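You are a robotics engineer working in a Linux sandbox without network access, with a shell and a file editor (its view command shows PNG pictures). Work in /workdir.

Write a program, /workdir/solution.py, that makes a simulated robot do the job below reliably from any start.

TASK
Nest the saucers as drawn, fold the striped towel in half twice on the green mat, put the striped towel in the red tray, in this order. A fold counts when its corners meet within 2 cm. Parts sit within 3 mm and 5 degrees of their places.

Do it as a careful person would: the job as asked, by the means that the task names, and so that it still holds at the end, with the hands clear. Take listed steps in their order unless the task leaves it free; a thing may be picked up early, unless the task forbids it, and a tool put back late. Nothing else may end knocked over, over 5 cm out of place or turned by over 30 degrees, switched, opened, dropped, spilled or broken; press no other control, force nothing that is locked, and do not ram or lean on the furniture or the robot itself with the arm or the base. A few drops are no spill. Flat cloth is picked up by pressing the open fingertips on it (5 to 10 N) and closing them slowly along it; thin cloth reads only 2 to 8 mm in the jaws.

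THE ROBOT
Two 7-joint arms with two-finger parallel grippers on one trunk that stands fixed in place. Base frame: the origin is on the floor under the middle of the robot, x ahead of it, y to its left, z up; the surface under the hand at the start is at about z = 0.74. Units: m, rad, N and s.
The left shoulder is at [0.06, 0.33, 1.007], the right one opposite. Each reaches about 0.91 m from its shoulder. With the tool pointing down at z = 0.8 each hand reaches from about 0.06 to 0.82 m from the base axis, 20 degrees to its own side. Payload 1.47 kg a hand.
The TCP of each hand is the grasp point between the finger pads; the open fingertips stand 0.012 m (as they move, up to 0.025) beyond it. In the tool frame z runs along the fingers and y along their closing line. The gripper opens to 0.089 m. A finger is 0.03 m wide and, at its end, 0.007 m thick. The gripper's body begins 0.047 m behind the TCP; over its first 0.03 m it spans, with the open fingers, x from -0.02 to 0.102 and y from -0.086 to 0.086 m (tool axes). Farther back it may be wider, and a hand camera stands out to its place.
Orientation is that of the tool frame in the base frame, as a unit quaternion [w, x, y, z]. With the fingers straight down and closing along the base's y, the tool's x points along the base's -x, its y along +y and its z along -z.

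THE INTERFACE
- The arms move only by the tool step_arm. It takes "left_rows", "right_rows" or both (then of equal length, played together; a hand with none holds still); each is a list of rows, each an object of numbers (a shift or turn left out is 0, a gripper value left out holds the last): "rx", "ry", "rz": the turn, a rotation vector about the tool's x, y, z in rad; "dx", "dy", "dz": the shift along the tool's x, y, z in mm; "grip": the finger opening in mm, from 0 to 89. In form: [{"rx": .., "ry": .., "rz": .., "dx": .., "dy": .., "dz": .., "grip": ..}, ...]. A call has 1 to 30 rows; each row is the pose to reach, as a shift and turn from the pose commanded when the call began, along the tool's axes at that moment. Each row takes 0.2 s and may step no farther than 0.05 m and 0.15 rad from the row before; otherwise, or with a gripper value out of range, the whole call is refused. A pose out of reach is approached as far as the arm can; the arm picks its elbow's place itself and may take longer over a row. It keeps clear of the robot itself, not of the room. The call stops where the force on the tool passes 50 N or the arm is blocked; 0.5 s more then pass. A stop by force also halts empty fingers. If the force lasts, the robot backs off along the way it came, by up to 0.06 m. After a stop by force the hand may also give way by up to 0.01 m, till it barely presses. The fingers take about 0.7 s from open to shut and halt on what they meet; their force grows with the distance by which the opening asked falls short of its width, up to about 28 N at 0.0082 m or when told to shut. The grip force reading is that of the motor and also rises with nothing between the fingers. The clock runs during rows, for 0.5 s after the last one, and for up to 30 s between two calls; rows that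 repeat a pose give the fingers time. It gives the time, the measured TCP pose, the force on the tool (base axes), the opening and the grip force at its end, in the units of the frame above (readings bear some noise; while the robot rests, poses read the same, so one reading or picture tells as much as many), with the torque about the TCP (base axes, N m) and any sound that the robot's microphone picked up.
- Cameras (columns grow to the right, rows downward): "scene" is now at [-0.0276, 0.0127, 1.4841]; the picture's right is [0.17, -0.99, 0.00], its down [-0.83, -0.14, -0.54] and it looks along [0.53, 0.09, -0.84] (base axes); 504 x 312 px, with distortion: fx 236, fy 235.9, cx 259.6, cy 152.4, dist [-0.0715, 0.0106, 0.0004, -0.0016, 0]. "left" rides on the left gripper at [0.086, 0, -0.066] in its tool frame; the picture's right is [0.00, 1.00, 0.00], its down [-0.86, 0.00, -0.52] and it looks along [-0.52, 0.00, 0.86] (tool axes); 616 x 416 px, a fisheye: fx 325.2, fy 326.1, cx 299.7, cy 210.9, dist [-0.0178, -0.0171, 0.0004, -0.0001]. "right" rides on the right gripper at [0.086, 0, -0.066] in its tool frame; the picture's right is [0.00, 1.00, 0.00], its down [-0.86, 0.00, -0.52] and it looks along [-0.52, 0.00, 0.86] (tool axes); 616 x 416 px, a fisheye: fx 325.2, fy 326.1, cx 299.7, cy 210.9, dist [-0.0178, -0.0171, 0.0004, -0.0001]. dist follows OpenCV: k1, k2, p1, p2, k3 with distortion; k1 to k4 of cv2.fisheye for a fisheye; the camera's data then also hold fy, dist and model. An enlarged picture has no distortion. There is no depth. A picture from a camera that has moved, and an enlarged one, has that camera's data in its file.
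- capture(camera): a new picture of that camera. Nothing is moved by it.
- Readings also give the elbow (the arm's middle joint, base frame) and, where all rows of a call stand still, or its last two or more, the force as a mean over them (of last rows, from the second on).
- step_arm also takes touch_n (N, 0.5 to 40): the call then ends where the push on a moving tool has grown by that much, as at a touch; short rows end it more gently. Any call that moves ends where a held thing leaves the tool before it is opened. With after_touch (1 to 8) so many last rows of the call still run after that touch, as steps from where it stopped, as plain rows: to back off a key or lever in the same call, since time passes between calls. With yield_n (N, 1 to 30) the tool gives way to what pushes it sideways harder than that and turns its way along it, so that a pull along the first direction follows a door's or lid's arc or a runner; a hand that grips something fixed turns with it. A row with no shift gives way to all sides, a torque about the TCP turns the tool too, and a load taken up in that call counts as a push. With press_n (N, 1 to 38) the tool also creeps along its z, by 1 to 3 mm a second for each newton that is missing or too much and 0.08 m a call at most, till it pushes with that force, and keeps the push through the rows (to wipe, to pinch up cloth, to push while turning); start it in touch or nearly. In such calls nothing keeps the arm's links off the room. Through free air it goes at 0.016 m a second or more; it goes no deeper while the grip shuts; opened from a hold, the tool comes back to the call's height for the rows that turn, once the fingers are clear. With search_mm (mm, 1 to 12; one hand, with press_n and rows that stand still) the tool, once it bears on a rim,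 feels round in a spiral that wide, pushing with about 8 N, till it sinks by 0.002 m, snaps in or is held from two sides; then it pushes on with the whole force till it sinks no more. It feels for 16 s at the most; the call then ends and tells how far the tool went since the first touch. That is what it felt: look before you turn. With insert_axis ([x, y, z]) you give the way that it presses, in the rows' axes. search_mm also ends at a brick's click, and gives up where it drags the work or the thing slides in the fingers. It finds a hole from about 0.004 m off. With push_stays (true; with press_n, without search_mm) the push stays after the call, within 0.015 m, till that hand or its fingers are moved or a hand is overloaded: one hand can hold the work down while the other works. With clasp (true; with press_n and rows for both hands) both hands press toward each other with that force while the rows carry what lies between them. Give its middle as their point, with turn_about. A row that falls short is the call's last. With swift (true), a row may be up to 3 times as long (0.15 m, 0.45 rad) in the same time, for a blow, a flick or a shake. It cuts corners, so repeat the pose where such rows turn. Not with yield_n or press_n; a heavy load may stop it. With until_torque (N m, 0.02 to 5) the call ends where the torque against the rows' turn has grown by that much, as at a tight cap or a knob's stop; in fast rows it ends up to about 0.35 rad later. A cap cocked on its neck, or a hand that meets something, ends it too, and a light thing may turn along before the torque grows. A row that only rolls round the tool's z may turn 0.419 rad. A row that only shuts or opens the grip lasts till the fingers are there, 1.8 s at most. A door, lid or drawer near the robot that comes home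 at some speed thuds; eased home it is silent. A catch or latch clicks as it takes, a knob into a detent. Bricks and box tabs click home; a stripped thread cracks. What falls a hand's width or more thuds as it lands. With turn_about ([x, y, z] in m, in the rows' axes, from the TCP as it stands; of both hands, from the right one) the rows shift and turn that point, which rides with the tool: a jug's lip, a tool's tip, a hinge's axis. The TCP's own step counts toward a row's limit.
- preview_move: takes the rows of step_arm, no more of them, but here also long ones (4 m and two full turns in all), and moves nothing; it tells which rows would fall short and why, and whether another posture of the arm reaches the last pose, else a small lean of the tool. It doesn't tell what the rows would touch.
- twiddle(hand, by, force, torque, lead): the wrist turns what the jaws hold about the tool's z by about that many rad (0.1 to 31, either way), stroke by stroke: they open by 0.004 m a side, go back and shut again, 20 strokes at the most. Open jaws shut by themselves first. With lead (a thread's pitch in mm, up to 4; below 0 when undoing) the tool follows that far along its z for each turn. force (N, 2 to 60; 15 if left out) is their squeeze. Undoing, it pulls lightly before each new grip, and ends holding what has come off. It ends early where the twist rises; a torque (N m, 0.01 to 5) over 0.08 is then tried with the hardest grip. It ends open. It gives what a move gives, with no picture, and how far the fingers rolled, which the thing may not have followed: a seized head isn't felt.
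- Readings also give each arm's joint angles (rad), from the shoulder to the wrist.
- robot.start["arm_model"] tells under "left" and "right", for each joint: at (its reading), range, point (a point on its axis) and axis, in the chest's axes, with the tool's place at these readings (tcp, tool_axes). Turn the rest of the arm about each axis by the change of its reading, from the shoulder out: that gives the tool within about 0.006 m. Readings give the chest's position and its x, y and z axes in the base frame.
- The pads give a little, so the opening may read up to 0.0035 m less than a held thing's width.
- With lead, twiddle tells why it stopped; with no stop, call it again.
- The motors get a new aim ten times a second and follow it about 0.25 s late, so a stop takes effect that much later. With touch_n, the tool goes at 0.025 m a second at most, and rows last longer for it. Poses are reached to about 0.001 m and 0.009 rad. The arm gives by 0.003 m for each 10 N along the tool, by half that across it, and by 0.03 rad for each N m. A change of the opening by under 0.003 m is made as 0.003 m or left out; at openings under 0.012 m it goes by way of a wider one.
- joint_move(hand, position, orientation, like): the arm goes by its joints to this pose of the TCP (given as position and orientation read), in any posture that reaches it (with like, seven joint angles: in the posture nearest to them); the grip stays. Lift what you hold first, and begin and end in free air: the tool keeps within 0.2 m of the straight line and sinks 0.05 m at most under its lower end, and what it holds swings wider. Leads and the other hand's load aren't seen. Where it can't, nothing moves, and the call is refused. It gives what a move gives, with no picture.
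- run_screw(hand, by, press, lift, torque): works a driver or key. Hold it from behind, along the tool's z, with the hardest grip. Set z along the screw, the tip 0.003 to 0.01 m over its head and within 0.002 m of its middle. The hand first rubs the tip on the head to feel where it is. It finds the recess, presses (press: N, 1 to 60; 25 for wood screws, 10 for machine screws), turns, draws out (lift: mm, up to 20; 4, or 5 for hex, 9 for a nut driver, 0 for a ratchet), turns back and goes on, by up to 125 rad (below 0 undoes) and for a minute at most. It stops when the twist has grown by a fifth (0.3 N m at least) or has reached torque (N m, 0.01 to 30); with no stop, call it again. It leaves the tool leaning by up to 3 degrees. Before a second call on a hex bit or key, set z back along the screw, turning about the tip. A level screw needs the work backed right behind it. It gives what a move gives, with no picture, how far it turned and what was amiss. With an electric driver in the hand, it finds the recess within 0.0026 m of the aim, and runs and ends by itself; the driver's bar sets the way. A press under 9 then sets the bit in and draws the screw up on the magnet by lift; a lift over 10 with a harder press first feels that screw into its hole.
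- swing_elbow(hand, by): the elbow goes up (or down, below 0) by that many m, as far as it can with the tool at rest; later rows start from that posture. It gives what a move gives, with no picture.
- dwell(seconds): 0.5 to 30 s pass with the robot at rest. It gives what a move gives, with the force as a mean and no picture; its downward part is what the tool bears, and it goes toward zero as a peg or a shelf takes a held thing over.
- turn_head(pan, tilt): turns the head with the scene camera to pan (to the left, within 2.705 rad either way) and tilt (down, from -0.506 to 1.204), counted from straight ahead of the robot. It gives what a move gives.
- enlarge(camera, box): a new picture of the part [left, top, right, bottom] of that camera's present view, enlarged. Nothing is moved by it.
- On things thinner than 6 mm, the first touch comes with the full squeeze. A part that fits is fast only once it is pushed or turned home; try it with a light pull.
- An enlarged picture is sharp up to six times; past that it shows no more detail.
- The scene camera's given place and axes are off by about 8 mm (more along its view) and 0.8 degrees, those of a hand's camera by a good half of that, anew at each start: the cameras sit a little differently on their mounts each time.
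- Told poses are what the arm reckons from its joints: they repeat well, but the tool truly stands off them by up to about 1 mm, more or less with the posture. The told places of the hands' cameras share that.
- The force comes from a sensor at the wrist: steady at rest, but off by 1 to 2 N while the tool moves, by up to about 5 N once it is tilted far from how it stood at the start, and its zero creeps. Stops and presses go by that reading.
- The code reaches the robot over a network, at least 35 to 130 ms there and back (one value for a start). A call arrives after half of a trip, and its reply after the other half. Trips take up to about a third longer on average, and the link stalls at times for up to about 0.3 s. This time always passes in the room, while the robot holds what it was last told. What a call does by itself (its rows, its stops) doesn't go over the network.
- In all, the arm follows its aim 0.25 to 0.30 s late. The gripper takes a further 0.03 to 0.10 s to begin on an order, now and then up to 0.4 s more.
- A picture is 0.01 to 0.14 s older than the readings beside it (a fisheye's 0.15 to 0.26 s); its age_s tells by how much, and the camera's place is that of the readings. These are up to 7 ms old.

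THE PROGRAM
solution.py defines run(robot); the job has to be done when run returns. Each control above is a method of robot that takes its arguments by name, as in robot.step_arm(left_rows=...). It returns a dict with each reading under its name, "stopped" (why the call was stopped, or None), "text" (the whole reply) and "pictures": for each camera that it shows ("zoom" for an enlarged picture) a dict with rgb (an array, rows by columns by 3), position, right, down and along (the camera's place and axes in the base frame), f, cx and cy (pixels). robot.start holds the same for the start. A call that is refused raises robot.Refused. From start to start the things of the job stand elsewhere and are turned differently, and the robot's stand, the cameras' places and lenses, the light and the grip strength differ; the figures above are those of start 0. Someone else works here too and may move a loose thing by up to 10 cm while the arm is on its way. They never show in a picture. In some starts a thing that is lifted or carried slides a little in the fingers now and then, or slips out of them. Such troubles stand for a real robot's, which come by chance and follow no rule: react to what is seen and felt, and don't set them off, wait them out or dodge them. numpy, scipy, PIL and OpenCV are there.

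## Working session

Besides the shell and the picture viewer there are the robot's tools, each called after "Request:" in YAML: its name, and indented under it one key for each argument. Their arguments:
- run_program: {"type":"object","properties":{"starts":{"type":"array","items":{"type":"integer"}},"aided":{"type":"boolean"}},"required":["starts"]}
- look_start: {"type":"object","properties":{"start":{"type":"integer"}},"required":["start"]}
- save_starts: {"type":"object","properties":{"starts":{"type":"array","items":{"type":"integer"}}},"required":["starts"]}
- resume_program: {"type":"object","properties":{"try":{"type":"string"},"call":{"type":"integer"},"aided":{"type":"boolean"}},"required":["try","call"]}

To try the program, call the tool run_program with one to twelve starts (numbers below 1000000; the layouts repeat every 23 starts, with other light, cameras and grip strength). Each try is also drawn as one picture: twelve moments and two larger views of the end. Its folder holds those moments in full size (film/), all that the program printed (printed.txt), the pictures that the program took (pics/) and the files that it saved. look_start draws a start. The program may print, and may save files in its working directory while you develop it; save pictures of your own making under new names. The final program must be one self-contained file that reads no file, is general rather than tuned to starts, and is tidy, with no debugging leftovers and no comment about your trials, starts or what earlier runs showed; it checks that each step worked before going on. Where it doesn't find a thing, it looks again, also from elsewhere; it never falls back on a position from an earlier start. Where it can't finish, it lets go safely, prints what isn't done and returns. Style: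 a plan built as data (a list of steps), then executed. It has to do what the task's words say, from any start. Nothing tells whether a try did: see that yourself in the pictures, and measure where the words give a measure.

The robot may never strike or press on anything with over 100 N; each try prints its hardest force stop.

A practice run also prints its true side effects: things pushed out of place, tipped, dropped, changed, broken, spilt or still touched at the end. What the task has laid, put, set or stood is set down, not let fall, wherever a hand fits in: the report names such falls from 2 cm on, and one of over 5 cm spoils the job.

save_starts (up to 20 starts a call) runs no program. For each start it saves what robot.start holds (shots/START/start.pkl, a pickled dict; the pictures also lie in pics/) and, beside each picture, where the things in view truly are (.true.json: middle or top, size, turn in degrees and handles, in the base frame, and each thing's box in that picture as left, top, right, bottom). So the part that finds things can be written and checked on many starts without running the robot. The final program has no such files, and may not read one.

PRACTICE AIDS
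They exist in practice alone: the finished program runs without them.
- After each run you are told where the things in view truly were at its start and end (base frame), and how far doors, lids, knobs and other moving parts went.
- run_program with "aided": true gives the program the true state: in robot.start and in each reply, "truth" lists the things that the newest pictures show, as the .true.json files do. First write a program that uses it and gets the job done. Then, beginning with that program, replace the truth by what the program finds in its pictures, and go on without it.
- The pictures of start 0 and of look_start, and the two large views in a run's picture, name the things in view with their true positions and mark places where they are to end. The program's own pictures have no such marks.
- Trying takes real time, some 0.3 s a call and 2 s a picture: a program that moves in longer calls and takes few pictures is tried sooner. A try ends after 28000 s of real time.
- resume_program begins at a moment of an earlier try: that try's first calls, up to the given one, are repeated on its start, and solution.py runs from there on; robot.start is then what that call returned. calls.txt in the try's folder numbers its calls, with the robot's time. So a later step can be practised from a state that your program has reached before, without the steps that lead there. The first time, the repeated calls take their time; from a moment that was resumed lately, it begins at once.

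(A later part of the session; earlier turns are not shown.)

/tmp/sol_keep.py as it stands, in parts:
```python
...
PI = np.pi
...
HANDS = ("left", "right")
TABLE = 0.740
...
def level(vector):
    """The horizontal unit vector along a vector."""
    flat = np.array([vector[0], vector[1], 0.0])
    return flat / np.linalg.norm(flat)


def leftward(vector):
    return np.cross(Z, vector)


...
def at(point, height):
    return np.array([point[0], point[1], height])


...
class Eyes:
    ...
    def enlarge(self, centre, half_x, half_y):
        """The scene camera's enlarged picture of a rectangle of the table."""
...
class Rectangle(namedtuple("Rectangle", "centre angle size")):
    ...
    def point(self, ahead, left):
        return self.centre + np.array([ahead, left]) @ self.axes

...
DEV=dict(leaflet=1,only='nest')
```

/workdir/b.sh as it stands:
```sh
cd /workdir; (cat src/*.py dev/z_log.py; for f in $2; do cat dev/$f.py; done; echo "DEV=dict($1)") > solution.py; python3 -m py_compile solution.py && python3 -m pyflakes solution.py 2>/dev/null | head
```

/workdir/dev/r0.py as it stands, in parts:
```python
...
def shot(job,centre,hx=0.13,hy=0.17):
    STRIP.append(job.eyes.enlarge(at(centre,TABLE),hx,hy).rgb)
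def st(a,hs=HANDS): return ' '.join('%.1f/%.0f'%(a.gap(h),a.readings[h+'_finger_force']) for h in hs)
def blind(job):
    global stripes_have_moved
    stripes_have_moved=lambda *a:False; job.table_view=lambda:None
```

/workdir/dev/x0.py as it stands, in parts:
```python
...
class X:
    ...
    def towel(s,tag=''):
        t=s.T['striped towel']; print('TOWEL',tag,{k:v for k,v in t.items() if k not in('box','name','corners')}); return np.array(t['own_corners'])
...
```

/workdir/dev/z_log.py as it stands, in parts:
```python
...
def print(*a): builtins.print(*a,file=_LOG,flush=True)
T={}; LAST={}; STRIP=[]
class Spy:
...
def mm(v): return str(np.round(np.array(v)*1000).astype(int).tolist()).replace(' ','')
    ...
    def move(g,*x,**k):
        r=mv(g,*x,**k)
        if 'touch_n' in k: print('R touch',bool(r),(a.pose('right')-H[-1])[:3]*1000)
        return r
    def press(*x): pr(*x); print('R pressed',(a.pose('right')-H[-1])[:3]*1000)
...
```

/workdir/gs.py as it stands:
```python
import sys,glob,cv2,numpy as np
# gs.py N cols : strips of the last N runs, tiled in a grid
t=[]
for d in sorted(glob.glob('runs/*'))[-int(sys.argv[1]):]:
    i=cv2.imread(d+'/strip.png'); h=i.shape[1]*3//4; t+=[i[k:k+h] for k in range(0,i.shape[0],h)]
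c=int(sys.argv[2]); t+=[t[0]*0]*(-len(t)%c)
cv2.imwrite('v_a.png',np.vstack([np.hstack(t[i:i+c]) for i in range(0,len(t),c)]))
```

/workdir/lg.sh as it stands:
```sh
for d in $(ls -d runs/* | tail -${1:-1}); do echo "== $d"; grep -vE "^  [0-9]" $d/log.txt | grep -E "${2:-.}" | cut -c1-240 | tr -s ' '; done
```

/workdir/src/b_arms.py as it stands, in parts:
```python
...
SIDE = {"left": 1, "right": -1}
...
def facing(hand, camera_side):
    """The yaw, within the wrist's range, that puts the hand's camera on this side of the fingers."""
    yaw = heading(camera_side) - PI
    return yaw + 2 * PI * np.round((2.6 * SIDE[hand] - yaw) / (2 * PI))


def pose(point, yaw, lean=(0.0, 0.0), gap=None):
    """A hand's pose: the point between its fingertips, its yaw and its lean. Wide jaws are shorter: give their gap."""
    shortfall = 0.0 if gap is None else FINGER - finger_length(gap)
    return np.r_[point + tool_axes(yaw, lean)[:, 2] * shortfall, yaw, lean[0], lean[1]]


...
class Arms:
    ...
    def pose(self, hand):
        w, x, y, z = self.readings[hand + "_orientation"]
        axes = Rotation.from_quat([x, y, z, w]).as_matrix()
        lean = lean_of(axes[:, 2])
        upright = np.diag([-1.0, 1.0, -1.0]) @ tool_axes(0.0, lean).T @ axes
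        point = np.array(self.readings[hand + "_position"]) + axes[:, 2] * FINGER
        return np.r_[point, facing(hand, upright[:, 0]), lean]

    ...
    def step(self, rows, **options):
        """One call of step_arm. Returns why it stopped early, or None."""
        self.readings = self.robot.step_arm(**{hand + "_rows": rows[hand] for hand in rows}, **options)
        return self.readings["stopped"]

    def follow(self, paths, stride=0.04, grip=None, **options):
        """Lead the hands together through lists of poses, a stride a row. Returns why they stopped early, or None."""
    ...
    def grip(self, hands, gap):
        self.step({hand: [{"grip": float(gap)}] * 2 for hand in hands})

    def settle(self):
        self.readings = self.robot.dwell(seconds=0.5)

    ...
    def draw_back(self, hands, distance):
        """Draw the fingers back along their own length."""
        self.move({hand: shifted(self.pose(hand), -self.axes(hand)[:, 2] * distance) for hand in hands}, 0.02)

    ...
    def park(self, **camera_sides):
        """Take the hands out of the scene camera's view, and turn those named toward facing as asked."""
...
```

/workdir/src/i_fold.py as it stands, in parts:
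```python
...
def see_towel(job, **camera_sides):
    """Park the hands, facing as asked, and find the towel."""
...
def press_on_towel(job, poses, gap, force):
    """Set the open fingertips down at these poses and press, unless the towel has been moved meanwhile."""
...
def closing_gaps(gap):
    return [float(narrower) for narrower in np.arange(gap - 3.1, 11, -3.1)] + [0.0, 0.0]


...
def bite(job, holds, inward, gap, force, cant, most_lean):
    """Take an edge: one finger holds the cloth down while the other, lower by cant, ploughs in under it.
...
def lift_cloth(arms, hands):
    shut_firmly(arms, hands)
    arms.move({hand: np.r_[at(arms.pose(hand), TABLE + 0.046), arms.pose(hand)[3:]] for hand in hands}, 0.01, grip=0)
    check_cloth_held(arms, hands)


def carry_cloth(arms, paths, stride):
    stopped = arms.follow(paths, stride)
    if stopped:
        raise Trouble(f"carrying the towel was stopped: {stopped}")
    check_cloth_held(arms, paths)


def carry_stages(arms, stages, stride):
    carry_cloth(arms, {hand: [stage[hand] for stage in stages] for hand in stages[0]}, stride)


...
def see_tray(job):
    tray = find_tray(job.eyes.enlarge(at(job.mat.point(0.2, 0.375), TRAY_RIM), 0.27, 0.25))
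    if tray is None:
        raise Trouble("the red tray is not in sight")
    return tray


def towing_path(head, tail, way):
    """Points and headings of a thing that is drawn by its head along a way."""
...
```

View /workdir/v_a.png

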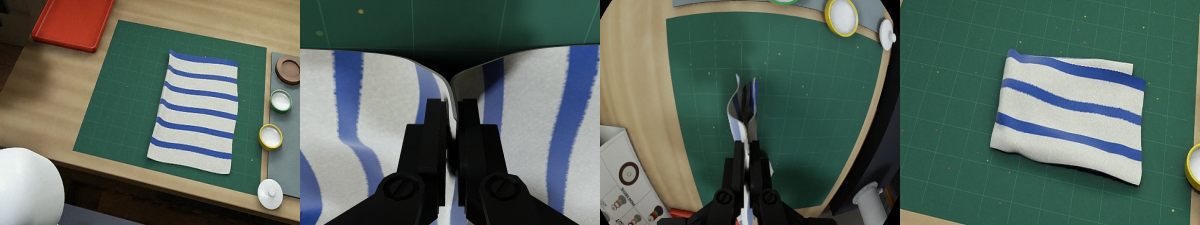

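```bash
cd /workdir; cat dev/old_fold.py; cat dev/p2.py; grep -hE "^W.*(FR|F\[)" runs/09[0-9]_*/log.txt runs/10[0-4]_*/log.txt | cut -c1-150 | tail -30
```

```text
# ---------------------------------------------------------------------------------------------- handling cloth

def see_towel(job, **camera_sides):
    """Park the hands, facing as asked, and find the towel."""
    job.arms.park(**camera_sides)
    job.towel_view = job.table_view()
    towel = find_towel(job.towel_view, job.mat)
    if towel is None:
        raise Trouble("the towel is not in sight")
    return towel


def press_on_towel(job, poses, gap, force):
    """Set the open fingertips down at these poses and press, unless the towel has been moved meanwhile."""
    arms = job.arms
    low = {}
    for hand, goal in poses.items():
        lean = within_reach(hand, goal)[4:]
        low[hand] = pose(goal[:3] + Z * (0.003 + 0.015 * np.linalg.norm(lean)), goal[3], lean, gap)
    arms.move({hand: shifted(goal, Z * 0.057) for hand, goal in low.items()}, grip=gap)
    arms.move({hand: shifted(goal, Z * 0.027) for hand, goal in low.items()}, 0.02)
    if stripes_have_moved(job.towel_view, job.table_view(), job.mat):
        raise Trouble("the towel has been moved")
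    arms.move(low, 0.02)
    arms.press(poses, force)


def closing_gaps(gap):
    return [float(narrower) for narrower in np.arange(gap - 3.1, 11, -3.1)] + [0.0, 0.0]


def check_cloth_held(arms, hands):
    if min(arms.gap(hand) for hand in hands) < 0.8:
        raise Trouble("the towel is not in the fingers")


def pinch(job, poses, gap=44, force=6):
    """Gather a pleat of flat cloth between the fingers."""
    press_on_towel(job, poses, gap, force)
    job.arms.step({hand: [{"grip": narrower} for narrower in closing_gaps(gap)] for hand in poses}, press_n=force)


def bite(job, holds, inward, gap, force, cant, most_lean):
    """Take an edge: one finger holds the cloth down while the other, lower by cant, ploughs in under it.

    holds gives for each hand the place of the inner finger and the yaw."""
    def jaws(place, yaw, opening):
        lean = inward[:2] * min(most_lean, cant * 1000 / (max(opening, 8) + 7))
        across = tool_axes(yaw, lean)[:, 1]
        return pose(place - across * np.sign(across @ inward) * max(opening, 6) / 2000, yaw, lean)

    first = {hand: jaws(place, yaw, gap) for hand, (place, yaw) in holds.items()}
    press_on_towel(job, {hand: np.r_[at(start, TABLE), start[3:]] for hand, start in first.items()}, gap, force)
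    job.arms.step({hand: [dict(row(first[hand], jaws(place, yaw, narrower)), grip=narrower)
                          for narrower in closing_gaps(gap)] for hand, (place, yaw) in holds.items()}, press_n=force)


def lift_cloth(arms, hands):
    arms.move({hand: np.r_[at(arms.pose(hand), TABLE + 0.046), arms.pose(hand)[3:]] for hand in hands}, 0.01, grip=0)
    check_cloth_held(arms, hands)


def carry_cloth(arms, paths, stride):
    stopped = arms.follow(paths, stride)
    if stopped:
        raise Trouble(f"carrying the towel was stopped: {stopped}")
    check_cloth_held(arms, paths)


# ---------------------------------------------------------------------------------------------- folding

def folding_place(mat):
    """Where the open towel lies wholly on the mat and best within reach of both hands."""
    return np.array([min(max(mat.centre[0] - 0.045, 0.45), mat.centre[0] + 0.04),
                     np.clip(0.0, mat.centre[1] - 0.025, mat.centre[1] + 0.025), TABLE])


def spread(job):
    """Drag the towel onto the mat by the middle of its right edge."""
    arms = job.arms
    towel = see_towel(job, right=Y)
    ahead = level(towel.far_right - towel.near_right)
    start = towel.far_right - ahead * TOWEL_DEPTH / 2 + leftward(ahead) * 0.03
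    end = folding_place(job.mat) - Y * (TOWEL_WIDTH / 2 - 0.03)
    press_on_towel(job, {"right": pose(start + Z * 0.002, facing("right", leftward(ahead)))}, 89, 6)
    height = arms.pose("right")[2]
    for point in (start + (end - start) * [1, 0.55, 0], end):
        arms.move({"right": pose(at(point, height), facing("right", Y))}, 0.02, press_n=6)
    towel = see_towel(job, left=Y, right=X)
    if towel.misfit(TOWEL_DEPTH, TOWEL_WIDTH) > 0.03 or apart(towel.centre, folding_place(job.mat)) > 0.05:
        raise Trouble("the towel does not lie open on the mat")


def crease(job):
    """Raise the near left corner a little, so that the second fold's fingers get under both layers."""
    towel = see_towel(job, left=Y, right=X)
    ahead = level(towel.far_left - towel.near_left)
    place = towel.near_left - leftward(ahead) * 0.022 + ahead * 0.042
    bite(job, {"left": (place, facing("left", leftward(ahead)))}, ahead, 52, 7, 0.0014, 0.09)
    job.arms.grip(["left"], 40)


def fold_across(job):
    """Lift the towel by its middle line till the halves hang together, and lay it down with the spine to the left."""
    arms = job.arms
    towel = see_towel(job, left=-X, right=X)
    ahead, left = -leftward(towel.left), towel.left
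    far = (towel.far_left + towel.far_right) / 2 - ahead * 0.025 - left * 0.0015
    near = (towel.near_left + towel.near_right) / 2 + ahead * 0.020 - left * 0.004
    pinch(job, {"right": pose(far + Z * 0.002, facing("right", ahead)),
                "left": pose(near + Z * 0.002, facing("left", -ahead))})
    lift_cloth(arms, HANDS)

    def line(x, y, height, lean):
        return {hand: pose(np.array([x + sign * 0.1275, y, TABLE + height]), facing(hand, X * sign), (0.0, -lean))
                for hand, sign in (("right", 1), ("left", -1))}

    x = folding_place(job.mat)[0] - 0.0025
    touchdown = max(min(-0.09, job.mat.centre[1] - 0.025), job.stack.centre[1] + 0.13)
    raised = {hand: np.r_[at(arms.pose(hand), TABLE + 0.15), arms.pose(hand)[3], 0.0, 0.0] for hand in HANDS}
    hanging = [raised, line(x, (towel.centre[1] + touchdown) / 2, 0.222, 0.0), line(x, touchdown, 0.222, 0.0)]
    laying = [line(x, touchdown + 0.01, 0.205, 0.0), line(x, touchdown + 0.21, 0.008, 0.3)]
    for stages, stride in ((hanging, 0.015), (laying, 0.012)):
        carry_cloth(arms, {hand: [stage[hand] for stage in stages] for hand in HANDS}, stride)
    arms.grip(HANDS, 25)
    arms.draw_back(HANDS, 0.07)
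    if see_towel(job, left=Y, right=-Y).misfit(TOWEL_DEPTH, TOWEL_WIDTH / 2) > 0.03:
        raise Trouble("the first fold does not lie right")


def fold_ahead(job):
    """Take the near edge with both hands and turn it over onto the far edge."""
    arms = job.arms
    towel = see_towel(job, left=Y, right=-Y)
    ahead = level(towel.far_right - towel.near_right)
    left = leftward(ahead)
    yaws = {"left": facing("left", left), "right": facing("right", -left)}
    bite(job, {"left": (towel.near_right + ahead * 0.027 + left * 0.170, yaws["left"]),
               "right": (towel.near_right + ahead * 0.022 + left * 0.022, yaws["right"])}, ahead, 45, 7, 0.0025, 0.15)
    lift_cloth(arms, HANDS)
    dev_lifted(job)
    starts = {hand: at(arms.pose(hand), TABLE) for hand in HANDS}
    spans = {hand: (towel.far_right - starts[hand]) @ ahead - short
             for hand, short in (("left", 0.022), ("right", 0.018))}

    def arc(stages):
        return {hand: [pose(starts[hand] + ahead * (share * spans[hand] + more) + Z * height, yaws[hand], ahead * lean)
                       for share, more, height, lean in stages] for hand in HANDS}

    carry_cloth(arms, arc([(0, 0.04, 0.085, 0.0), (0.5, 0.0, 0.10, -0.1), (1, -0.05, 0.075, -0.28),
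                           (1, -0.01, 0.032, -0.4), (1, 0.0, 0.014, -0.4)]), 0.012)
    arms.grip(HANDS, 30)
    arms.follow(arc([(1, 0.005, 0.014, 0.0), (1, 0.055, 0.014, 0.1)]), 0.008)
    if see_towel(job, left=X).misfit(TOWEL_DEPTH / 2, TOWEL_WIDTH / 2) > 0.035:
        raise Trouble("the second fold does not lie right")


def see_tray(job):
    tray = find_tray(job.eyes.enlarge(at(job.mat.point(0.2, 0.375), TRAY_RIM), 0.27, 0.25))
    if tray is None:
        raise Trouble("the red tray is not in sight")
    return tray


def towing_path(head, tail, way):
    """Points and headings of a thing that is drawn by its head along a way."""
    length, steps = apart(head, tail), []
    for goal in way:
        for head in np.linspace(head, goal, int(apart(head, goal) / 0.015) + 2)[1:]:
            steps.append((head, level(head - tail)))
            tail = head - steps[-1][1] * length
    return steps


def stow(job):
    """Draw the folded towel by its spine, like a sled, over the tray's near wall and lengthwise into the tray."""
    arms = job.arms
    towel = see_towel(job, left=X)
    tray = see_tray(job)
    side = level(towel.far_left - towel.near_left)
    forward = leftward(side)
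    spine = (towel.far_left + towel.near_left) / 2
    bite(job, {"left": (spine - forward * 0.024, facing("left", side))}, -forward, 40, 9, 0.005, 0.18)
    lift_cloth(arms, ["left"])
    head = at(arms.pose("left"), TABLE)
    way = [tray.point(-0.29, -0.05), tray.point(-0.22, 0.04), tray.point(-0.1, 0.03), tray.point(0.07, 0.0)]
    path = [pose(at(point, TABLE + 0.07), facing("left", -leftward(forward)), -forward * 0.2)
            for point, forward in towing_path(head, head - forward * 0.14, way)]
    last = pose(at(tray.point(0.10, 0.0), TABLE + 0.025), path[-1][3], path[-1][4:] * 2)
    carry_cloth(arms, {"left": path + [last]}, 0.02)
    arms.grip(["left"], 22)
    arms.draw_back(["left"], 0.08)
    arms.park()


def fx(job): return min(max(job.mat.centre[0]-0.04,0.44),job.mat.centre[0]+0.04)
def drag(job):
    arms = job.arms
    towel = see_towel(job, right=Y)
    ahead = level(towel.far_right - towel.near_right)
    start = towel.far_right - ahead * TOWEL_DEPTH / 2 + leftward(ahead) * 0.03
    end = np.array([fx(job), max(-0.07,job.mat.centre[1]-0.09), TABLE])
    press_on_towel(job, {"right": pose(start + Z * 0.002, facing("right", leftward(ahead)))}, 89, 6)
    height = arms.pose("right")[2]
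    for point in (start + (end - start) * [1, 0.55, 0], end):
        arms.move({"right": pose(at(point, height), facing("right", Y))}, 0.02, press_n=6)
def tc(job,tag):
    job.eyes.robot.capture(camera='scene'); c=np.array(T['striped towel']['own_corners']); a=job.arms
    print('W',LAST['n'],tag,'FL',mm(c[0]-[0,0,TABLE]),'NL',mm(c[1]-[0,0,TABLE]),'NR-hand',mm(c[2]-a.pose('left')[:3]),'FR-hand',mm(c[3]-a.pose('right')[:3]),'FR-FL',mm(c[3]-c[0]),'NR-NL',mm(c[2]-c[1]),[round(a.gap(h),1) for h in HANDS]); return c
def take_edge(job):
    arms=job.arms
    towel = see_towel(job, left=-X, right=X)
    ahead=level(towel.far_right-towel.near_right); left=leftward(ahead)
    bite(job,{'right':(towel.far_right+left*0.042-ahead*0.02,facing('right',ahead)),'left':(towel.near_right+left*0.042+ahead*0.02,facing('left',-ahead))},left,52,7,0.001,0.09)
    lift_cloth(arms,HANDS); tc(job,'lifted')
def line(job,y,h,lean=0.0,x=0.0,ll=None):
    half=apart(job.arms.pose('left'),job.arms.pose('right'))/2
    return {hand: pose(np.array([fx(job)+x+sign*half,y,TABLE+h]),facing(hand,X*sign),(0.0,lean if hand=='right' or ll is None else ll)) for hand,sign in (('right',1),('left',-1))}
def go(job,stages,stride): carry_cloth(job.arms,{h:[s[h] for s in stages] for h in HANDS},stride)
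def hang(job):
    yf=max(-0.12,job.mat.centre[1]-0.135); y0=job.arms.pose('right')[1]
    go(job,[line(job,y0+0.03,0.2,0.2,ll=0),line(job,yf+0.02,0.43,0.5,ll=0),line(job,yf-0.02,0.43,0.5,ll=0)],0.025); tc(job,'hanging')
    return yf
def lay(job,yf):
    go(job,[line(job,yf-0.01,0.41,0.5,ll=0),line(job,yf+0.07,0.37,0.5,ll=0),line(job,yf+0.25,0.20,0.6,ll=0)],0.015); c=tc(job,'laid')
    for h in HANDS: STRIP.append(job.eyes.look(h).rgb)
    STRIP.append(job.table_view().rgb)
    return c
def back(job,c,d=0.008):
    arms=job.arms
    ahead=level(c[0]-c[1]); left=leftward(ahead); phi=d/0.21
    half=apart(arms.pose('left'),arms.pose('right'))/2
    mid=at((c[0]+c[1])/2,TABLE)+ahead*d+left*0.018; e=along(heading(ahead)+phi); l=leftward(e)
    def st(more,h,lean): return {hand:pose(mid+e*sign*half+l*more+Z*h,facing(hand,e*sign),l*lean) for hand,sign in (('right',1),('left',-1))}
    go(job,[st(0.15,0.16,0.3),st(0.06,0.09,0.3)],0.015); c2=tc(job,'near')
    for h in HANDS: STRIP.append(job.eyes.look(h).rgb)
    go(job,[st(0.01,0.032,0.4),st(0,0.014,0.4)],0.012); tc(job,'down')
    arms.grip(HANDS,30)
    arms.follow({h:[s[h] for s in (st(-0.005,0.014,0.0),st(-0.05,0.014,0.0))] for h in HANDS},0.008); tc(job,'released')
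def fold1(job):
    take_edge(job); back(job,lay(job,hang(job))); see_towel(job,left=Y,right=-Y)
def dev_plan():
    PLAN[1:]=[Step('fake',_fake,(),1),Step('drag',drag,(),1),Step('fold1',fold1,(),1)]
W start FR-FL [-5,-4,5] NR-NL [-2,-7,2] FL [125,-116,1] NL [-174,-114,3]
```

```bash
cd /workdir; cat > dev/p4.py <<'E'
def zoom(job,h='right'):
    job.arms.settle(); p=job.eyes.robot.enlarge(camera=h,box=[170,170,430,365])['pictures']['zoom']; STRIP.append(np.asarray(p['rgb']))
def pairs(job,tag):
    job.eyes.robot.capture(camera='scene'); t=T['striped towel']; c=np.array(t['own_corners']); d=np.linalg.norm(c[:,None]-c[None],axis=2).max()*1000
    print('W',tag,'F',mm(c[3]-c[0]),'N',mm(c[2]-c[1]),'NL-FL',mm(c[1]-c[0]),'max %.0f'%d if d<100 else ''); return c
def fold_edge(job):
    a=job.arms; t=see_towel(job,left=Y,right=-Y); pairs(job,'start'); blind(job)
    ahead=level(t.far_right-t.near_right); left=leftward(ahead); sg=DEV.get('sg',1)
    c0,c1=(t.near_right,t.far_right)[::sg]; fw=ahead*sg
    yaws={"left":facing("left",left),"right":facing("right",-left)}; dp=DEV.get('dp',0.022)
    bite(job,{"left":(c0+fw*(dp+0.005)+left*0.170,yaws["left"]),"right":(c0+fw*dp+left*0.022,yaws["right"])},fw,DEV.get('g',45),DEV.get('F',7),DEV.get('cant',0.0025),0.15)
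    s=st(a); zoom(job); pairs(job,'bitten '+s); lift_cloth(a,HANDS); zoom(job); pairs(job,'lifted '+st(a))
    starts={h:at(a.pose(h),TABLE) for h in HANDS}
    spans={h:(c1-starts[h])@fw-short for h,short in (("left",0.022),("right",0.018))}
    def arc(stages): return {h:[pose(starts[h]+fw*(sh*spans[h]+more)+Z*z,yaws[h],fw*lean) for sh,more,z,lean in stages] for h in HANDS}
    carry_cloth(a,arc([(0,0.04,0.085,0.0),(0.5,0.0,0.10,-0.1),(1,-0.05,0.075,-0.28),(1,-0.01,0.032,-0.4),(1,0.0,0.014,-0.4)]),0.012); pairs(job,'down'); zoom(job)
    a.grip(HANDS,30); a.follow(arc([(1,0.005,0.014,0.0),(1,0.055,0.014,0.1)]),0.008); a.park(left=X); c=pairs(job,'released'); shot(job,c[0]+[-0.07*sg,0.1,0])
def main(job):
    try: fold_edge(job)
    except Trouble as t: print('W',t)
E
sh b.sh "$(cat dev/m2.txt),sg=-1" "r0 p4"
```

```text
(no output)
```

Request:
resume_program:
  try: "116_start2"
  call: 75
  aided: true

```text
start 2: the program ran to its end; ended at 192 s after 32 calls; force stops 0; side effects: none; picture: runs/120_start2/film.png
truly, at the start (base frame, m): blue mixing saucer middle [0.295, -0.347, 0.755], turned -71.0 degrees; green mixing saucer middle [0.503, -0.18, 0.755], turned 83.0 degrees; yellow mixing saucer middle [0.405, -0.156, 0.755], turned 110.0 degrees; orange mixing saucer middle [0.593, -0.335, 0.755], turned 157.0 degrees; red mixing saucer middle [0.43, -0.354, 0.755], turned -104.0 degrees; saucer lid middle [0.279, -0.161, 0.759], turned 6.0 degrees; striped towel middle [0.371, 0.467, 0.732], its own corners [[0.49, 0.613, 0.635], [0.198, 0.625, 0.682], [0.258, 0.246, 0.742], [0.553, 0.295, 0.744]], 86% lying open; green mat top [0.475, 0.1, 0.74], turned -90.0 degrees; linen tray top [0.675, 0.475, 0.744], turned -90.0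 degrees; saucer board middle [0.475, -0.255, 0.743], turned -90.0 degrees; saucer stand middle [0.605, -0.207, 0.753], turned -90.0 degrees; red tray middle [0.675, 0.475, 0.752], turned -90.0 degrees
truly, at the end (base frame, m): blue mixing saucer middle [0.295, -0.347, 0.755], turned -71.0 degrees; green mixing saucer middle [0.503, -0.18, 0.755], turned 83.0 degrees; yellow mixing saucer middle [0.405, -0.156, 0.755], turned 110.0 degrees; orange mixing saucer middle [0.593, -0.335, 0.755], turned 157.0 degrees; red mixing saucer middle [0.43, -0.354, 0.755], turned -104.0 degrees; saucer lid middle [0.279, -0.161, 0.759], turned 6.0 degrees; striped towel middle [0.361, 0.044, 0.746], its own corners [[0.429, 0.001, 0.76], [0.312, -0.058, 0.741], [0.313, -0.063, 0.743], [0.263, -0.053, 0.741]], 29% lying open; green mat top [0.475, 0.1, 0.74], turned -90.0 degrees; linen tray top [0.675, 0.475, 0.744], turned -90.0 degrees; saucer board middle [0.475, -0.255, 0.743], turned -90.0 degrees; red tray middle [0.675, 0.475, 0.752], turned -90.0 degrees; saucer stand middle [0.605, -0.207, 0.753], turned -90.0 degrees
```

```bash
cd /workdir; sh lg.sh 1 "^(W|CRASH)"; python3 gs.py 1 5
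```

```text
== runs/120_start2
W 3 at [2,-30] rot 2 edges [306,211,302,210] F[-3,-4] N[-4,-3]
W start F [-3,-4,5] N [-4,-3,3] NL-FL [-297,-7,0] 
W bitten 7.7/20 7.1/7 F [-2,-4,6] N [-2,-4,3] NL-FL [-285,-7,1] 
W lifted 2.5/10 1.9/22 F [-17,3,53] N [2,-4,3] NL-FL [-295,-7,0] 
W down F [-171,-63,24] N [2,-4,3] NL-FL [-176,-65,-2] 
W released F [-166,-54,-19] N [1,-5,2] NL-FL [-117,-59,-19] 
```

View /workdir/v_a.png

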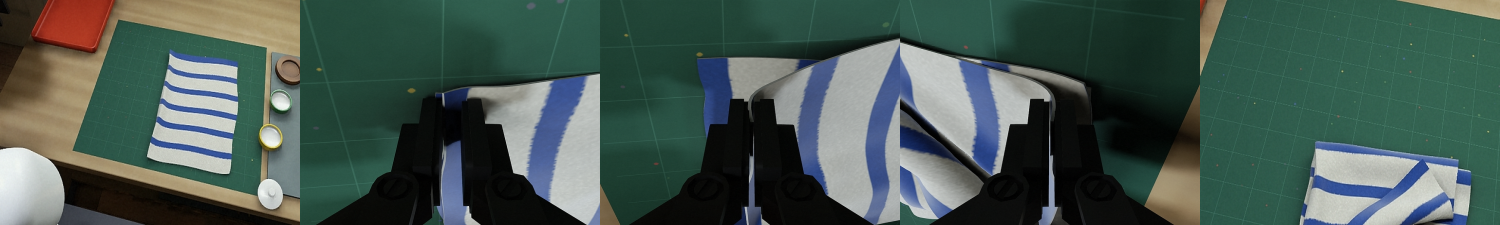

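```bash
cd /workdir; cat > dev/p1.py <<'E'
def zoom(job,h='right'):
    job.arms.settle(); p=job.eyes.robot.enlarge(camera=h,box=[170,170,430,365])['pictures']['zoom']; STRIP.append(np.asarray(p['rgb']))
def pairs(job,tag):
    job.eyes.robot.capture(camera='scene'); t=T['striped towel']; c=np.array(t['own_corners']); d=np.linalg.norm(c[:,None]-c[None],axis=2).max()*1000
    print('W',tag,'F',mm(c[3]-c[0]),'N',mm(c[2]-c[1]),'NR-FR',mm(c[2]-c[3]),'max %.0f'%d if d<100 else '','top %.0f'%((t['top_z']-TABLE)*1000)); return c
def fold_mid(job):
    a=job.arms; t=see_towel(job,left=Y,right=-Y); pairs(job,'start'); blind(job)
    ahead=t.ahead; left=leftward(ahead); G=DEV['G']; L=0.15-sum(x-y for x,y in G)/2000; F=DEV.get('F',8)
    holds={"left":(t.far_left+t.near_left)/2-left*DEV.get('pi',0.025),"right":(t.far_right+t.near_right)/2+left*DEV.get('po',0.02)}
    def line(f,h,lean,gap=None): return {k:pose(holds[k]+ahead*f+Z*h,facing(k,left*SIDE[k]),ahead*lean,gap) for k in HANDS}
    for i,(g,to) in enumerate(G):
        if i==0: press_on_towel(job,line(0,0.002,0),g,F)
        else:
            a.move(line(0,0.010,0)); a.grip(HANDS,g); a.move(line(0,0.005,0,g)); a.press(HANDS,F); zoom(job)
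        a.step({h:[{'grip':x} for x in closing_gaps(g) if x>=to] for h in HANDS},press_n=F); zoom(job); pairs(job,'closed '+st(a))
    lift_cloth(a,HANDS); zoom(job); pairs(job,'lifted '+st(a))
    carry_stages(a,[line(0,0.09,0),line(0.04,L+0.03,0),line(0.09,L+0.03,0)],0.015); pairs(job,'hanging')
    carry_stages(a,[line(0.08,L,0),line(0.06-L,0.012,DEV.get('lean',0.6))],0.012); pairs(job,'laid')
    a.grip(HANDS,20); a.draw_back(HANDS,0.07); a.park(left=X); c=pairs(job,'released'); shot(job,c[0]+[-0.07,0.1,0])
def main(job):
    try: fold_mid(job)
    except Trouble as t: print('W',t)
E
sh b.sh "$(cat dev/m2.txt),G=[(44,24),(86,0)]" "r0 p1"
```

```text
(no output)
```

Request:
resume_program:
  try: "116_start2"
  call: 75
  aided: true

```text
start 2: the program ran to its end; ended at 200 s after 40 calls; force stops 0; side effects: none; picture: runs/121_start2/film.png
truly, at the start (base frame, m): blue mixing saucer middle [0.295, -0.347, 0.755], turned -71.0 degrees; green mixing saucer middle [0.503, -0.18, 0.755], turned 83.0 degrees; yellow mixing saucer middle [0.405, -0.156, 0.755], turned 110.0 degrees; orange mixing saucer middle [0.593, -0.335, 0.755], turned 157.0 degrees; red mixing saucer middle [0.43, -0.354, 0.755], turned -104.0 degrees; saucer lid middle [0.279, -0.161, 0.759], turned 6.0 degrees; striped towel middle [0.371, 0.467, 0.732], its own corners [[0.49, 0.613, 0.635], [0.198, 0.625, 0.682], [0.258, 0.246, 0.742], [0.553, 0.295, 0.744]], 86% lying open; green mat top [0.475, 0.1, 0.74], turned -90.0 degrees; linen tray top [0.675, 0.475, 0.744], turned -90.0 degrees; saucer board middle [0.475, -0.255, 0.743], turned -90.0 degrees; saucer stand middle [0.605, -0.207, 0.753], turned -90.0 degrees; red tray middle [0.675, 0.475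, 0.752], turned -90.0 degrees
truly, at the end (base frame, m): blue mixing saucer middle [0.295, -0.347, 0.755], turned -71.0 degrees; green mixing saucer middle [0.503, -0.18, 0.755], turned 83.0 degrees; yellow mixing saucer middle [0.405, -0.156, 0.755], turned 110.0 degrees; orange mixing saucer middle [0.593, -0.335, 0.755], turned 157.0 degrees; red mixing saucer middle [0.43, -0.354, 0.755], turned -104.0 degrees; saucer lid middle [0.279, -0.161, 0.759], turned 6.0 degrees; striped towel middle [0.453, 0.043, 0.746], its own corners [[0.537, -0.052, 0.741], [0.526, -0.048, 0.742], [0.513, -0.062, 0.741], [0.524, -0.062, 0.749]], 27% lying open; green mat top [0.475, 0.1, 0.74], turned -90.0 degrees; linen tray top [0.675, 0.475, 0.744], turned -90.0 degrees; saucer board middle [0.475, -0.255, 0.743], turned -90.0 degrees; red tray middle [0.675, 0.475, 0.752], turned -90.0 degrees; saucer stand middle [0.605, -0.207, 0.753], turned -90.0 degrees
```

```bash
cd /workdir; sh lg.sh 1 "^(W|CRASH)"; python3 gs.py 1 3
```

```text
== runs/121_start2
W 3 at [2,-30] rot 2 edges [306,211,302,210] F[-3,-4] N[-4,-3]
W start F [-3,-4,5] N [-4,-3,3] NR-FR [-298,-6,-2] top 15
W closed 25.1/1 25.7/2 F [-9,-6,5] N [-2,-4,3] NR-FR [-278,-5,-2] top 27
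W closed 9.3/20 4.0/22 F [-13,-7,5] N [3,-7,3] NR-FR [-201,-5,-2] top 42
W lifted 4.0/8 4.0/22 F [-12,-8,4] N [4,-8,3] NR-FR [-180,-3,-1] top 81
W hanging F [11,-6,17] N [-3,-11,7] NR-FR [-23,0,2] max 23 top 168
W laid F [-13,-9,8] N [-12,-14,-1] NR-FR [-11,0,-8] max 26 top 47
W released F [-13,-10,8] N [-13,-14,-1] NR-FR [-11,0,-8] max 26 top 47
```

View /workdir/v_a.png

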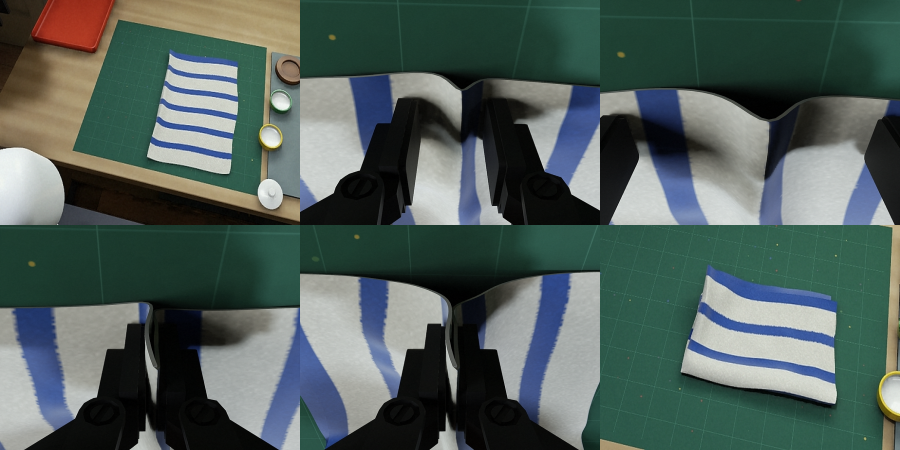

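```bash
cd /workdir; tail -3 runs/121_start2/calls.txt; cat >> dev/r0.py <<'E'
def zoom(job,h='right'):
    job.arms.settle(); p=job.eyes.robot.enlarge(camera=h,box=[170,170,430,365])['pictures']['zoom']; STRIP.append(np.asarray(p['rgb']))
def pairs(job,tag,turn=0.0):
    job.eyes.robot.capture(camera='scene'); t=T['striped towel']; c0=np.array(t['own_corners']); c=c0@Rotation.from_euler('z',turn).as_matrix(); d=np.linalg.norm(c[:,None]-c[None],axis=2).max()*1000
    print('W',tag,'F',mm(c[3]-c[0]),'N',mm(c[2]-c[1]),'NR-FR',mm(c[2]-c[3]),'max %.0f'%d if d<100 else '','top %.0f'%((t['top_z']-TABLE)*1000)); return c0
E
python3 - <<'E'
s=open('dev/p1.py').read(); s=s[s.index('def fold_mid'):]; open('dev/p1.py','w').write(s)
E
cat > dev/p5.py <<'E'
def main(job):
    arms=job.arms; towel=see_towel(job,left=X); tray=see_tray(job); blind(job); pairs(job,'start')
    side=level(towel.far_left-towel.near_left); forward=leftward(side); spine=(towel.far_left+towel.near_left)/2
    bite(job,{"left":(spine-forward*0.024,facing("left",side))},-forward,40,9,0.005,0.18); zoom(job,'left'); pairs(job,'bitten '+st(arms,['left']))
    lift_cloth(arms,["left"]); zoom(job,'left'); pairs(job,'lifted '+st(arms,['left']))
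    head=at(arms.pose("left"),TABLE)
    way=[tray.point(-0.29,-0.05),tray.point(-0.22,0.04),tray.point(-0.1,0.03),tray.point(0.07,0.0)]
    path=[pose(at(p,TABLE+0.07),facing("left",-leftward(f)),-f*0.2) for p,f in towing_path(head,head-forward*0.14,way)]
    last=pose(at(tray.point(0.10,0.0),TABLE+0.025),path[-1][3],path[-1][4:]*2)
    for part in np.array_split(np.array(path+[last]),5):
        carry_cloth(arms,{"left":list(part)},0.02); pairs(job,'tow',part[-1][3]-path[0][3]); shot(job,arms.pose('left')[:3]-[0.04,0.04,0],0.2,0.25)
    arms.grip(["left"],22); arms.draw_back(["left"],0.08); arms.park(); pairs(job,'end',-PI/2); shot(job,tray.centre,0.15,0.15)
E
sh b.sh "$(cat dev/m2.txt)" "r0 p5"
```

```text
113 199.8 s joint_move
114 199.9 s capture
115 200.0 s enlarge
```

Request:
resume_program:
  try: "121_start2"
  call: 113
  aided: true

```text
start 2: the program ran to its end; ended at 238 s after 39 calls; force stops 0; side effects: none; picture: runs/122_start2/film.png
truly, at the start (base frame, m): blue mixing saucer middle [0.295, -0.347, 0.755], turned -71.0 degrees; green mixing saucer middle [0.503, -0.18, 0.755], turned 83.0 degrees; yellow mixing saucer middle [0.405, -0.156, 0.755], turned 110.0 degrees; orange mixing saucer middle [0.593, -0.335, 0.755], turned 157.0 degrees; red mixing saucer middle [0.43, -0.354, 0.755], turned -104.0 degrees; saucer lid middle [0.279, -0.161, 0.759], turned 6.0 degrees; striped towel middle [0.371, 0.467, 0.732], its own corners [[0.49, 0.613, 0.635], [0.198, 0.625, 0.682], [0.258, 0.246, 0.742], [0.553, 0.295, 0.744]], 86% lying open; green mat top [0.475, 0.1, 0.74], turned -90.0 degrees; linen tray top [0.675, 0.475, 0.744], turned -90.0 degrees; saucer board middle [0.475, -0.255, 0.743], turned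 -90.0 degrees; saucer stand middle [0.605, -0.207, 0.753], turned -90.0 degrees; red tray middle [0.675, 0.475, 0.752], turned -90.0 degrees
truly, at the end (base frame, m): blue mixing saucer middle [0.295, -0.347, 0.755], turned -71.0 degrees; green mixing saucer middle [0.503, -0.18, 0.755], turned 83.0 degrees; yellow mixing saucer middle [0.405, -0.156, 0.755], turned 110.0 degrees; orange mixing saucer middle [0.593, -0.335, 0.755], turned 157.0 degrees; red mixing saucer middle [0.43, -0.354, 0.755], turned -104.0 degrees; saucer lid middle [0.279, -0.161, 0.759], turned 6.0 degrees; striped towel middle [0.662, 0.466, 0.752], its own corners [[0.595, 0.374, 0.751], [0.544, 0.422, 0.76], [0.54, 0.449, 0.78], [0.593, 0.383, 0.748]], 29% lying open; green mat top [0.475, 0.1, 0.74], turned -90.0 degrees; linen tray top [0.675, 0.475, 0.744], turned -90.0 degrees; saucer board middle [0.475, -0.255, 0.743], turned -90.0 degrees; red tray middle [0.675, 0.475, 0.752], turned -90.0 degrees; saucer stand middle [0.605, -0.207, 0.753], turned -90.0 degrees
truly, parts that move: light switch rocker turns from -7 (shut) to 7 (open) degrees: 7 at the start, 7 to 7 on the way, 7 at the end
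```

```bash
cd /workdir; sh lg.sh 1 "^(W|CRASH)"; python3 gs.py 1 3
```

```text
== runs/122_start2
W 3 at [8,-36] rot -1 edges [167,223,148,207] FR[-13,-10,8] NR[-24,-10,0] NL[-11,4,1] max 26
W start F [-13,-10,8] N [-13,-14,-1] NR-FR [-11,0,-8] max 26 top 47
W bitten 10.5/20 F [-13,-9,8] N [-13,-14,-1] NR-FR [-11,0,-8] max 26 top 35
W lifted 9.9/20 F [-13,-6,8] N [-13,-14,-1] NR-FR [-11,-3,-8] max 26 top 75
W tow F [-12,-5,8] N [-13,-15,0] NR-FR [-12,-5,-8] max 26 top 102
W tow F [-13,-5,8] N [-12,-15,0] NR-FR [-12,-5,-8] max 26 top 102
W tow F [-12,-5,8] N [-13,-15,0] NR-FR [-12,-5,-8] max 26 top 100
W tow F [-12,-3,8] N [-14,-15,0] NR-FR [-18,-17,-8] max 36 top 99
W tow F [-9,-1,-3] N [-27,-2,20] NR-FR [-70,-47,32] max 97 top 48
W end F [-9,-2,-3] N [-27,-4,20] NR-FR [-66,-53,32] max 97 top 40
```

View /workdir/v_a.png

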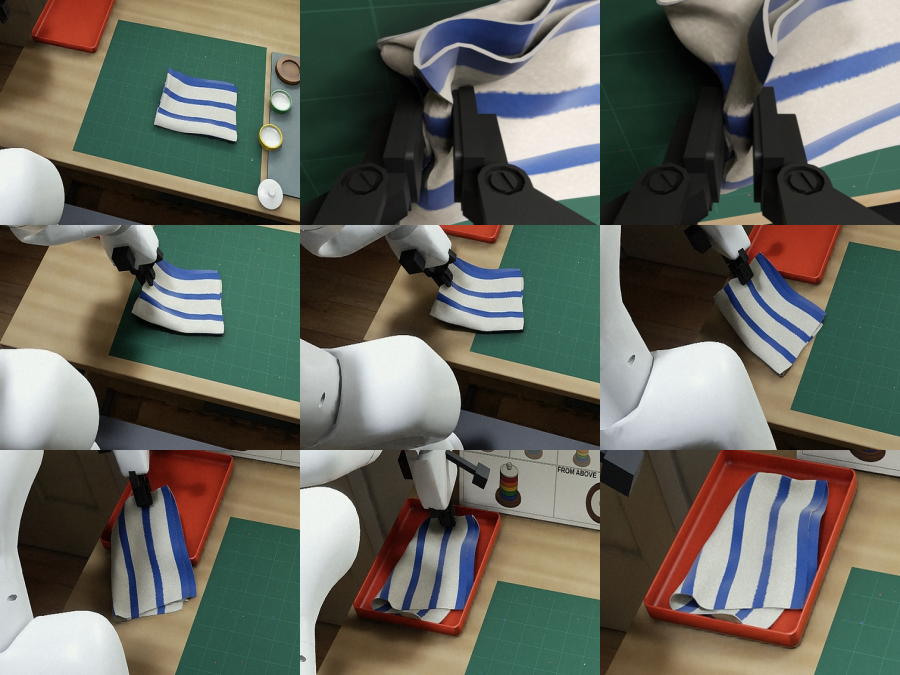

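```bash
cd /workdir; sed -n '76,115p' runs/121_start2/calls.txt | tr '\n' ';'; grep -h "^W" runs/115_start10/log.txt; grep -E "^  (2[6-9]|3[0-9]) " runs/121_start2/log.txt | cut -c1-130
```

```text
76 142.4 s dwell;77 142.5 s capture;78 142.6 s enlarge;79 142.7 s capture;80 145.9 s step_arm;81 147.7 s step_arm;82 148.7 s step_arm;83 150.3 s step_arm;84 153.3 s step_arm;85 154.4 s dwell;86 154.5 s enlarge;87 154.6 s capture;88 155.4 s step_arm;89 157.0 s step_arm;90 157.8 s step_arm;91 159.4 s step_arm;92 160.5 s dwell;93 160.5 s enlarge;94 167.0 s step_arm;95 168.0 s dwell;96 168.1 s enlarge;97 168.2 s capture;98 169.3 s dwell;99 170.9 s step_arm;100 172.0 s dwell;101 172.1 s enlarge;102 172.2 s capture;103 175.3 s step_arm;104 175.3 s capture;105 181.9 s step_arm;106 182.0 s capture;107 183.2 s step_arm;108 184.6 s step_arm;109 185.9 s step_arm;110 187.3 s step_arm;111 191.4 s step_arm;112 195.5 s joint_move;113 199.8 s joint_move;114 199.9 s capture;115 200.0 s enlarge;W 3 seen [122,89][-180,91][-177,-122][124,-121] true [125,-116,1][-174,-114,3][-176,-121,5][120,-120,6] F8 N8 max301
W start FL [125,-116] FR [-5,-4,5] NR [-301,-5,4] NL [-299,2,2] max 301 top 15
W lifted 9.2/27 4.0/28 > 8.8/26 4.0/28 FL [78,-116] FR [-14,-8,5] NR [-211,-5,4] NL [-211,2,2] max 211 top 72
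W hanging FL [66,-118] FR [16,-6,19] NR [-17,2,4] NL [-14,7,2] max 37 top 163
W laid FL [45,-118] FR [-15,-8,7] NR [-8,-1,-1] NL [-1,10,-1] max 24 top 40
W 29 seen [55,81][-88,89][-111,-131][39,-125] true [45,-118,2][44,-108,1][37,-118,1][30,-126,9] F18 N12 max24
W released FL [45,-118] FR [-15,-8,7] NR [-8,0,-1] NL [-1,10,-1] max 24 top 38
  28 t175.3 left [0.5397, 0.1257, 0.8924] F [0.4, -2.7, 0.0] op 0.004 8.4 j [0.442, 2.098] 
  28 t175.3 right [0.5451, -0.0384, 0.8916] F [-0.1, 2.3, -0.4] op 0.004 22.3 j [0.494, 2.241] 
  30 t181.9 left [0.3995, 0.1231, 0.7716] F [0.0, -3.3, 0.7] op 0.004 8.2 j [-0.941, 2.126] 
  30 t181.9 right [0.4053, -0.0422, 0.7727] F [-0.3, 2.8, 0.4] op 0.004 22.1 j [-0.962, 2.246] 
  32 t183.2 left [0.3988, 0.1254, 0.7704] F [0.2, -0.1, 0.0] op 0.0201 0.1 j [-0.93, 2.128] 
  32 t183.2 right [0.4046, -0.0436, 0.7716] F [0.1, -0.3, 0.3] op 0.0201 0.1 j [-0.962, 2.248] 
  33 t184.6 left [0.3595, 0.1241, 0.8285] F [0.1, 0.1, -0.3] op 0.0201 0.0 j [-1.606, 1.946] 
  33 t184.6 right [0.3651, -0.0439, 0.8293] F [0.0, 0.0, 0.3] op 0.0201 0.1 j [-1.45, 2.22] 
  34 t185.9 left [0.3594, 0.1239, 0.8897] F [-0.1, -0.1, -0.3] op 0.0201 0.0 j [-1.951, 1.911] 
  34 t185.9 right [0.3645, -0.044, 0.8904] F [-0.1, -0.1, 0.0] op 0.0201 0.1 j [-1.792, 2.155] 
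  35 t187.3 left [0.361, 0.2637, 0.9316] F [-0.2, 0.0, 0.1] op 0.0201 0.1 j [-2.365, 1.319] 
  35 t187.3 right [0.3642, -0.1843, 0.9303] F [0.0, -0.2, 0.1] op 0.0201 0.1 j [-2.278, 1.644] 
  36 t191.4 left [0.4011, 0.4989, 1.0056] F [0.0, -0.1, -0.1] op 0.0201 0.0 j [-2.655, -0.616] 
  36 t191.4 right [0.3997, -0.4989, 1.0059] F [-0.1, 0.0, 0.0] op 0.0201 0.2 j [-2.641, 0.922] 
  37 t195.5 left [0.4011, 0.4994, 1.0059] F [0.3, 0.0, 0.0] op 0.0201 0.2 j [-0.042, -0.443] 
  38 t199.8 right [0.4005, -0.4987, 1.007] F [0.1, 0.0, -0.6] op 0.0201 0.1 j [0.0, 1.089] 
```

```bash
cd /workdir; cat > dev/p5.py <<'E'
def sweep(job,back):
    a=job.arms; P={h:a.pose(h) for h in HANDS}; a.grip(HANDS,DEV.get('sg',26))
    def stg(d,z,lean): return {h:pose(at(P[h][:3]+back*d,TABLE+z),P[h][3],-back*lean) for h in HANDS}
    z=DEV.get('sz',0.016)
    a.follow({h:[s[h] for s in (stg(0.02,z,0.15),stg(0.06,z,0.0))] for h in HANDS},0.008); pairs(job,'swept'); zoom(job)
def tow(job):
    arms=job.arms; towel=see_towel(job,left=X); tray=see_tray(job); blind(job); pairs(job,'start'); shot(job,towel.centre)
    side=level(towel.far_left-towel.far_right); ahead=-leftward(side)
    corner=towel.near_left; forward=level(side*0.21-ahead*0.15); d=DEV.get('d',0.04)
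    bite(job,{"left":(corner-forward*d,facing("left",-leftward(forward)))},-forward,d*1000+15,9,0.005,0.18); zoom(job,'left'); pairs(job,'bitten '+st(arms,['left']))
    lift_cloth(arms,["left"]); zoom(job,'left'); pairs(job,'lifted '+st(arms,['left']))
    head=at(arms.pose("left"),TABLE); H=DEV.get('H',0.07)
    way=[head+level(forward+Y)*0.04,tray.point(-0.19,-0.135),tray.point(0.06,0.04)]
    path=[pose(at(p,TABLE+H),facing("left",-leftward(f)),-f*0.2) for p,f in towing_path(head,head-forward*0.14,way)]
    last=pose(at(tray.point(0.085,0.055),TABLE+0.025),path[-1][3],path[-1][4:]*2)
    for part in np.array_split(np.array(path+[last]),5):
        carry_cloth(arms,{"left":list(part)},0.02); pairs(job,'tow',part[-1][3]-path[0][3]); shot(job,arms.pose('left')[:3]-[0.04,0.04,0],0.2,0.25)
    arms.grip(["left"],22); arms.draw_back(["left"],0.08); arms.park(); pairs(job,'end',-PI/2); shot(job,tray.centre,0.15,0.15)
def main(job):
    if DEV.get('sweep',1): sweep(job,-X)
    tow(job)
E
sh b.sh "$(cat dev/m2.txt)" "r0 p5"
```

```text
(no output)
```

Request:
resume_program:
  try: "121_start2"
  call: 106
  aided: true

```text
start 2: the program ran to its end; ended at 245 s after 52 calls; force stops 0; side effects: none; picture: runs/123_start2/film.png
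truly, at the start (base frame, m): blue mixing saucer middle [0.295, -0.347, 0.755], turned -71.0 degrees; green mixing saucer middle [0.503, -0.18, 0.755], turned 83.0 degrees; yellow mixing saucer middle [0.405, -0.156, 0.755], turned 110.0 degrees; orange mixing saucer middle [0.593, -0.335, 0.755], turned 157.0 degrees; red mixing saucer middle [0.43, -0.354, 0.755], turned -104.0 degrees; saucer lid middle [0.279, -0.161, 0.759], turned 6.0 degrees; striped towel middle [0.371, 0.467, 0.732], its own corners [[0.49, 0.613, 0.635], [0.198, 0.625, 0.682], [0.258, 0.246, 0.742], [0.553, 0.295, 0.744]], 86% lying open; green mat top [0.475, 0.1, 0.74], turned -90.0 degrees; linen tray top [0.675, 0.475, 0.744], turned -90.0 degrees; saucer board middle [0.475, -0.255, 0.743], turned -90.0 degrees; saucer stand middle [0.605, -0.207, 0.753], turned -90.0 degrees; red tray middle [0.675, 0.475, 0.752], turned -90.0 degrees
truly, at the end (base frame, m): blue mixing saucer middle [0.295, -0.347, 0.755], turned -71.0 degrees; green mixing saucer middle [0.503, -0.18, 0.755], turned 83.0 degrees; yellow mixing saucer middle [0.405, -0.156, 0.755], turned 110.0 degrees; orange mixing saucer middle [0.593, -0.335, 0.755], turned 157.0 degrees; red mixing saucer middle [0.43, -0.354, 0.755], turned -104.0 degrees; saucer lid middle [0.279, -0.161, 0.759], turned 6.0 degrees; striped towel middle [0.689, 0.462, 0.749], its own corners [[0.611, 0.374, 0.764], [0.604, 0.377, 0.746], [0.586, 0.386, 0.745], [0.6, 0.381, 0.759]], 28% lying open; green mat top [0.475, 0.1, 0.74], turned -90.0 degrees; linen tray top [0.675, 0.475, 0.744], turned -90.0 degrees; saucer board middle [0.475, -0.255, 0.743], turned -90.0 degrees; red tray middle [0.675, 0.475, 0.752], turned -90.0 degrees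; saucer stand middle [0.605, -0.207, 0.753], turned -90.0 degrees
truly, parts that move: light switch rocker turns from -7 (shut) to 7 (open) degrees: 7 at the start, 7 to 7 on the way, 7 at the end
```

```bash
cd /workdir; sh lg.sh 1 "^(W|CRASH)"; python3 gs.py 1 4
```

```text
== runs/123_start2
W swept F [-12,-10,8] N [-13,-13,-1] NR-FR [-11,1,-8] max 25 top 46
W 13 at [8,-36] rot -2 edges [167,222,147,208] FR[-12,-10,8] NR[-23,-9,0] NL[-10,4,1] max 25
W start F [-12,-10,8] N [-13,-13,-1] NR-FR [-11,1,-8] max 25 top 46
W bitten 8.1/9 F [-13,-9,8] N [-13,-14,-1] NR-FR [-10,0,-8] max 25 top 46
W lifted 5.3/13 F [-13,-10,8] N [-12,-16,0] NR-FR [-9,-3,-8] max 26 top 64
W tow F [-12,-9,8] N [-12,-16,0] NR-FR [-10,-4,-8] max 26 top 91
W tow F [-12,-9,8] N [-11,-16,0] NR-FR [-10,-4,-8] max 25 top 92
W tow F [-12,-10,8] N [-12,-16,0] NR-FR [-10,-4,-8] max 26 top 91
W tow F [-12,-9,5] N [-12,-16,0] NR-FR [-10,-11,-5] max 30 top 89
W tow F [-9,-10,-5] N [-13,-16,-1] NR-FR [-9,-13,-14] max 35 top 56
W end F [-7,-11,-5] N [-9,-18,-1] NR-FR [-5,-14,-14] max 34 top 31
```

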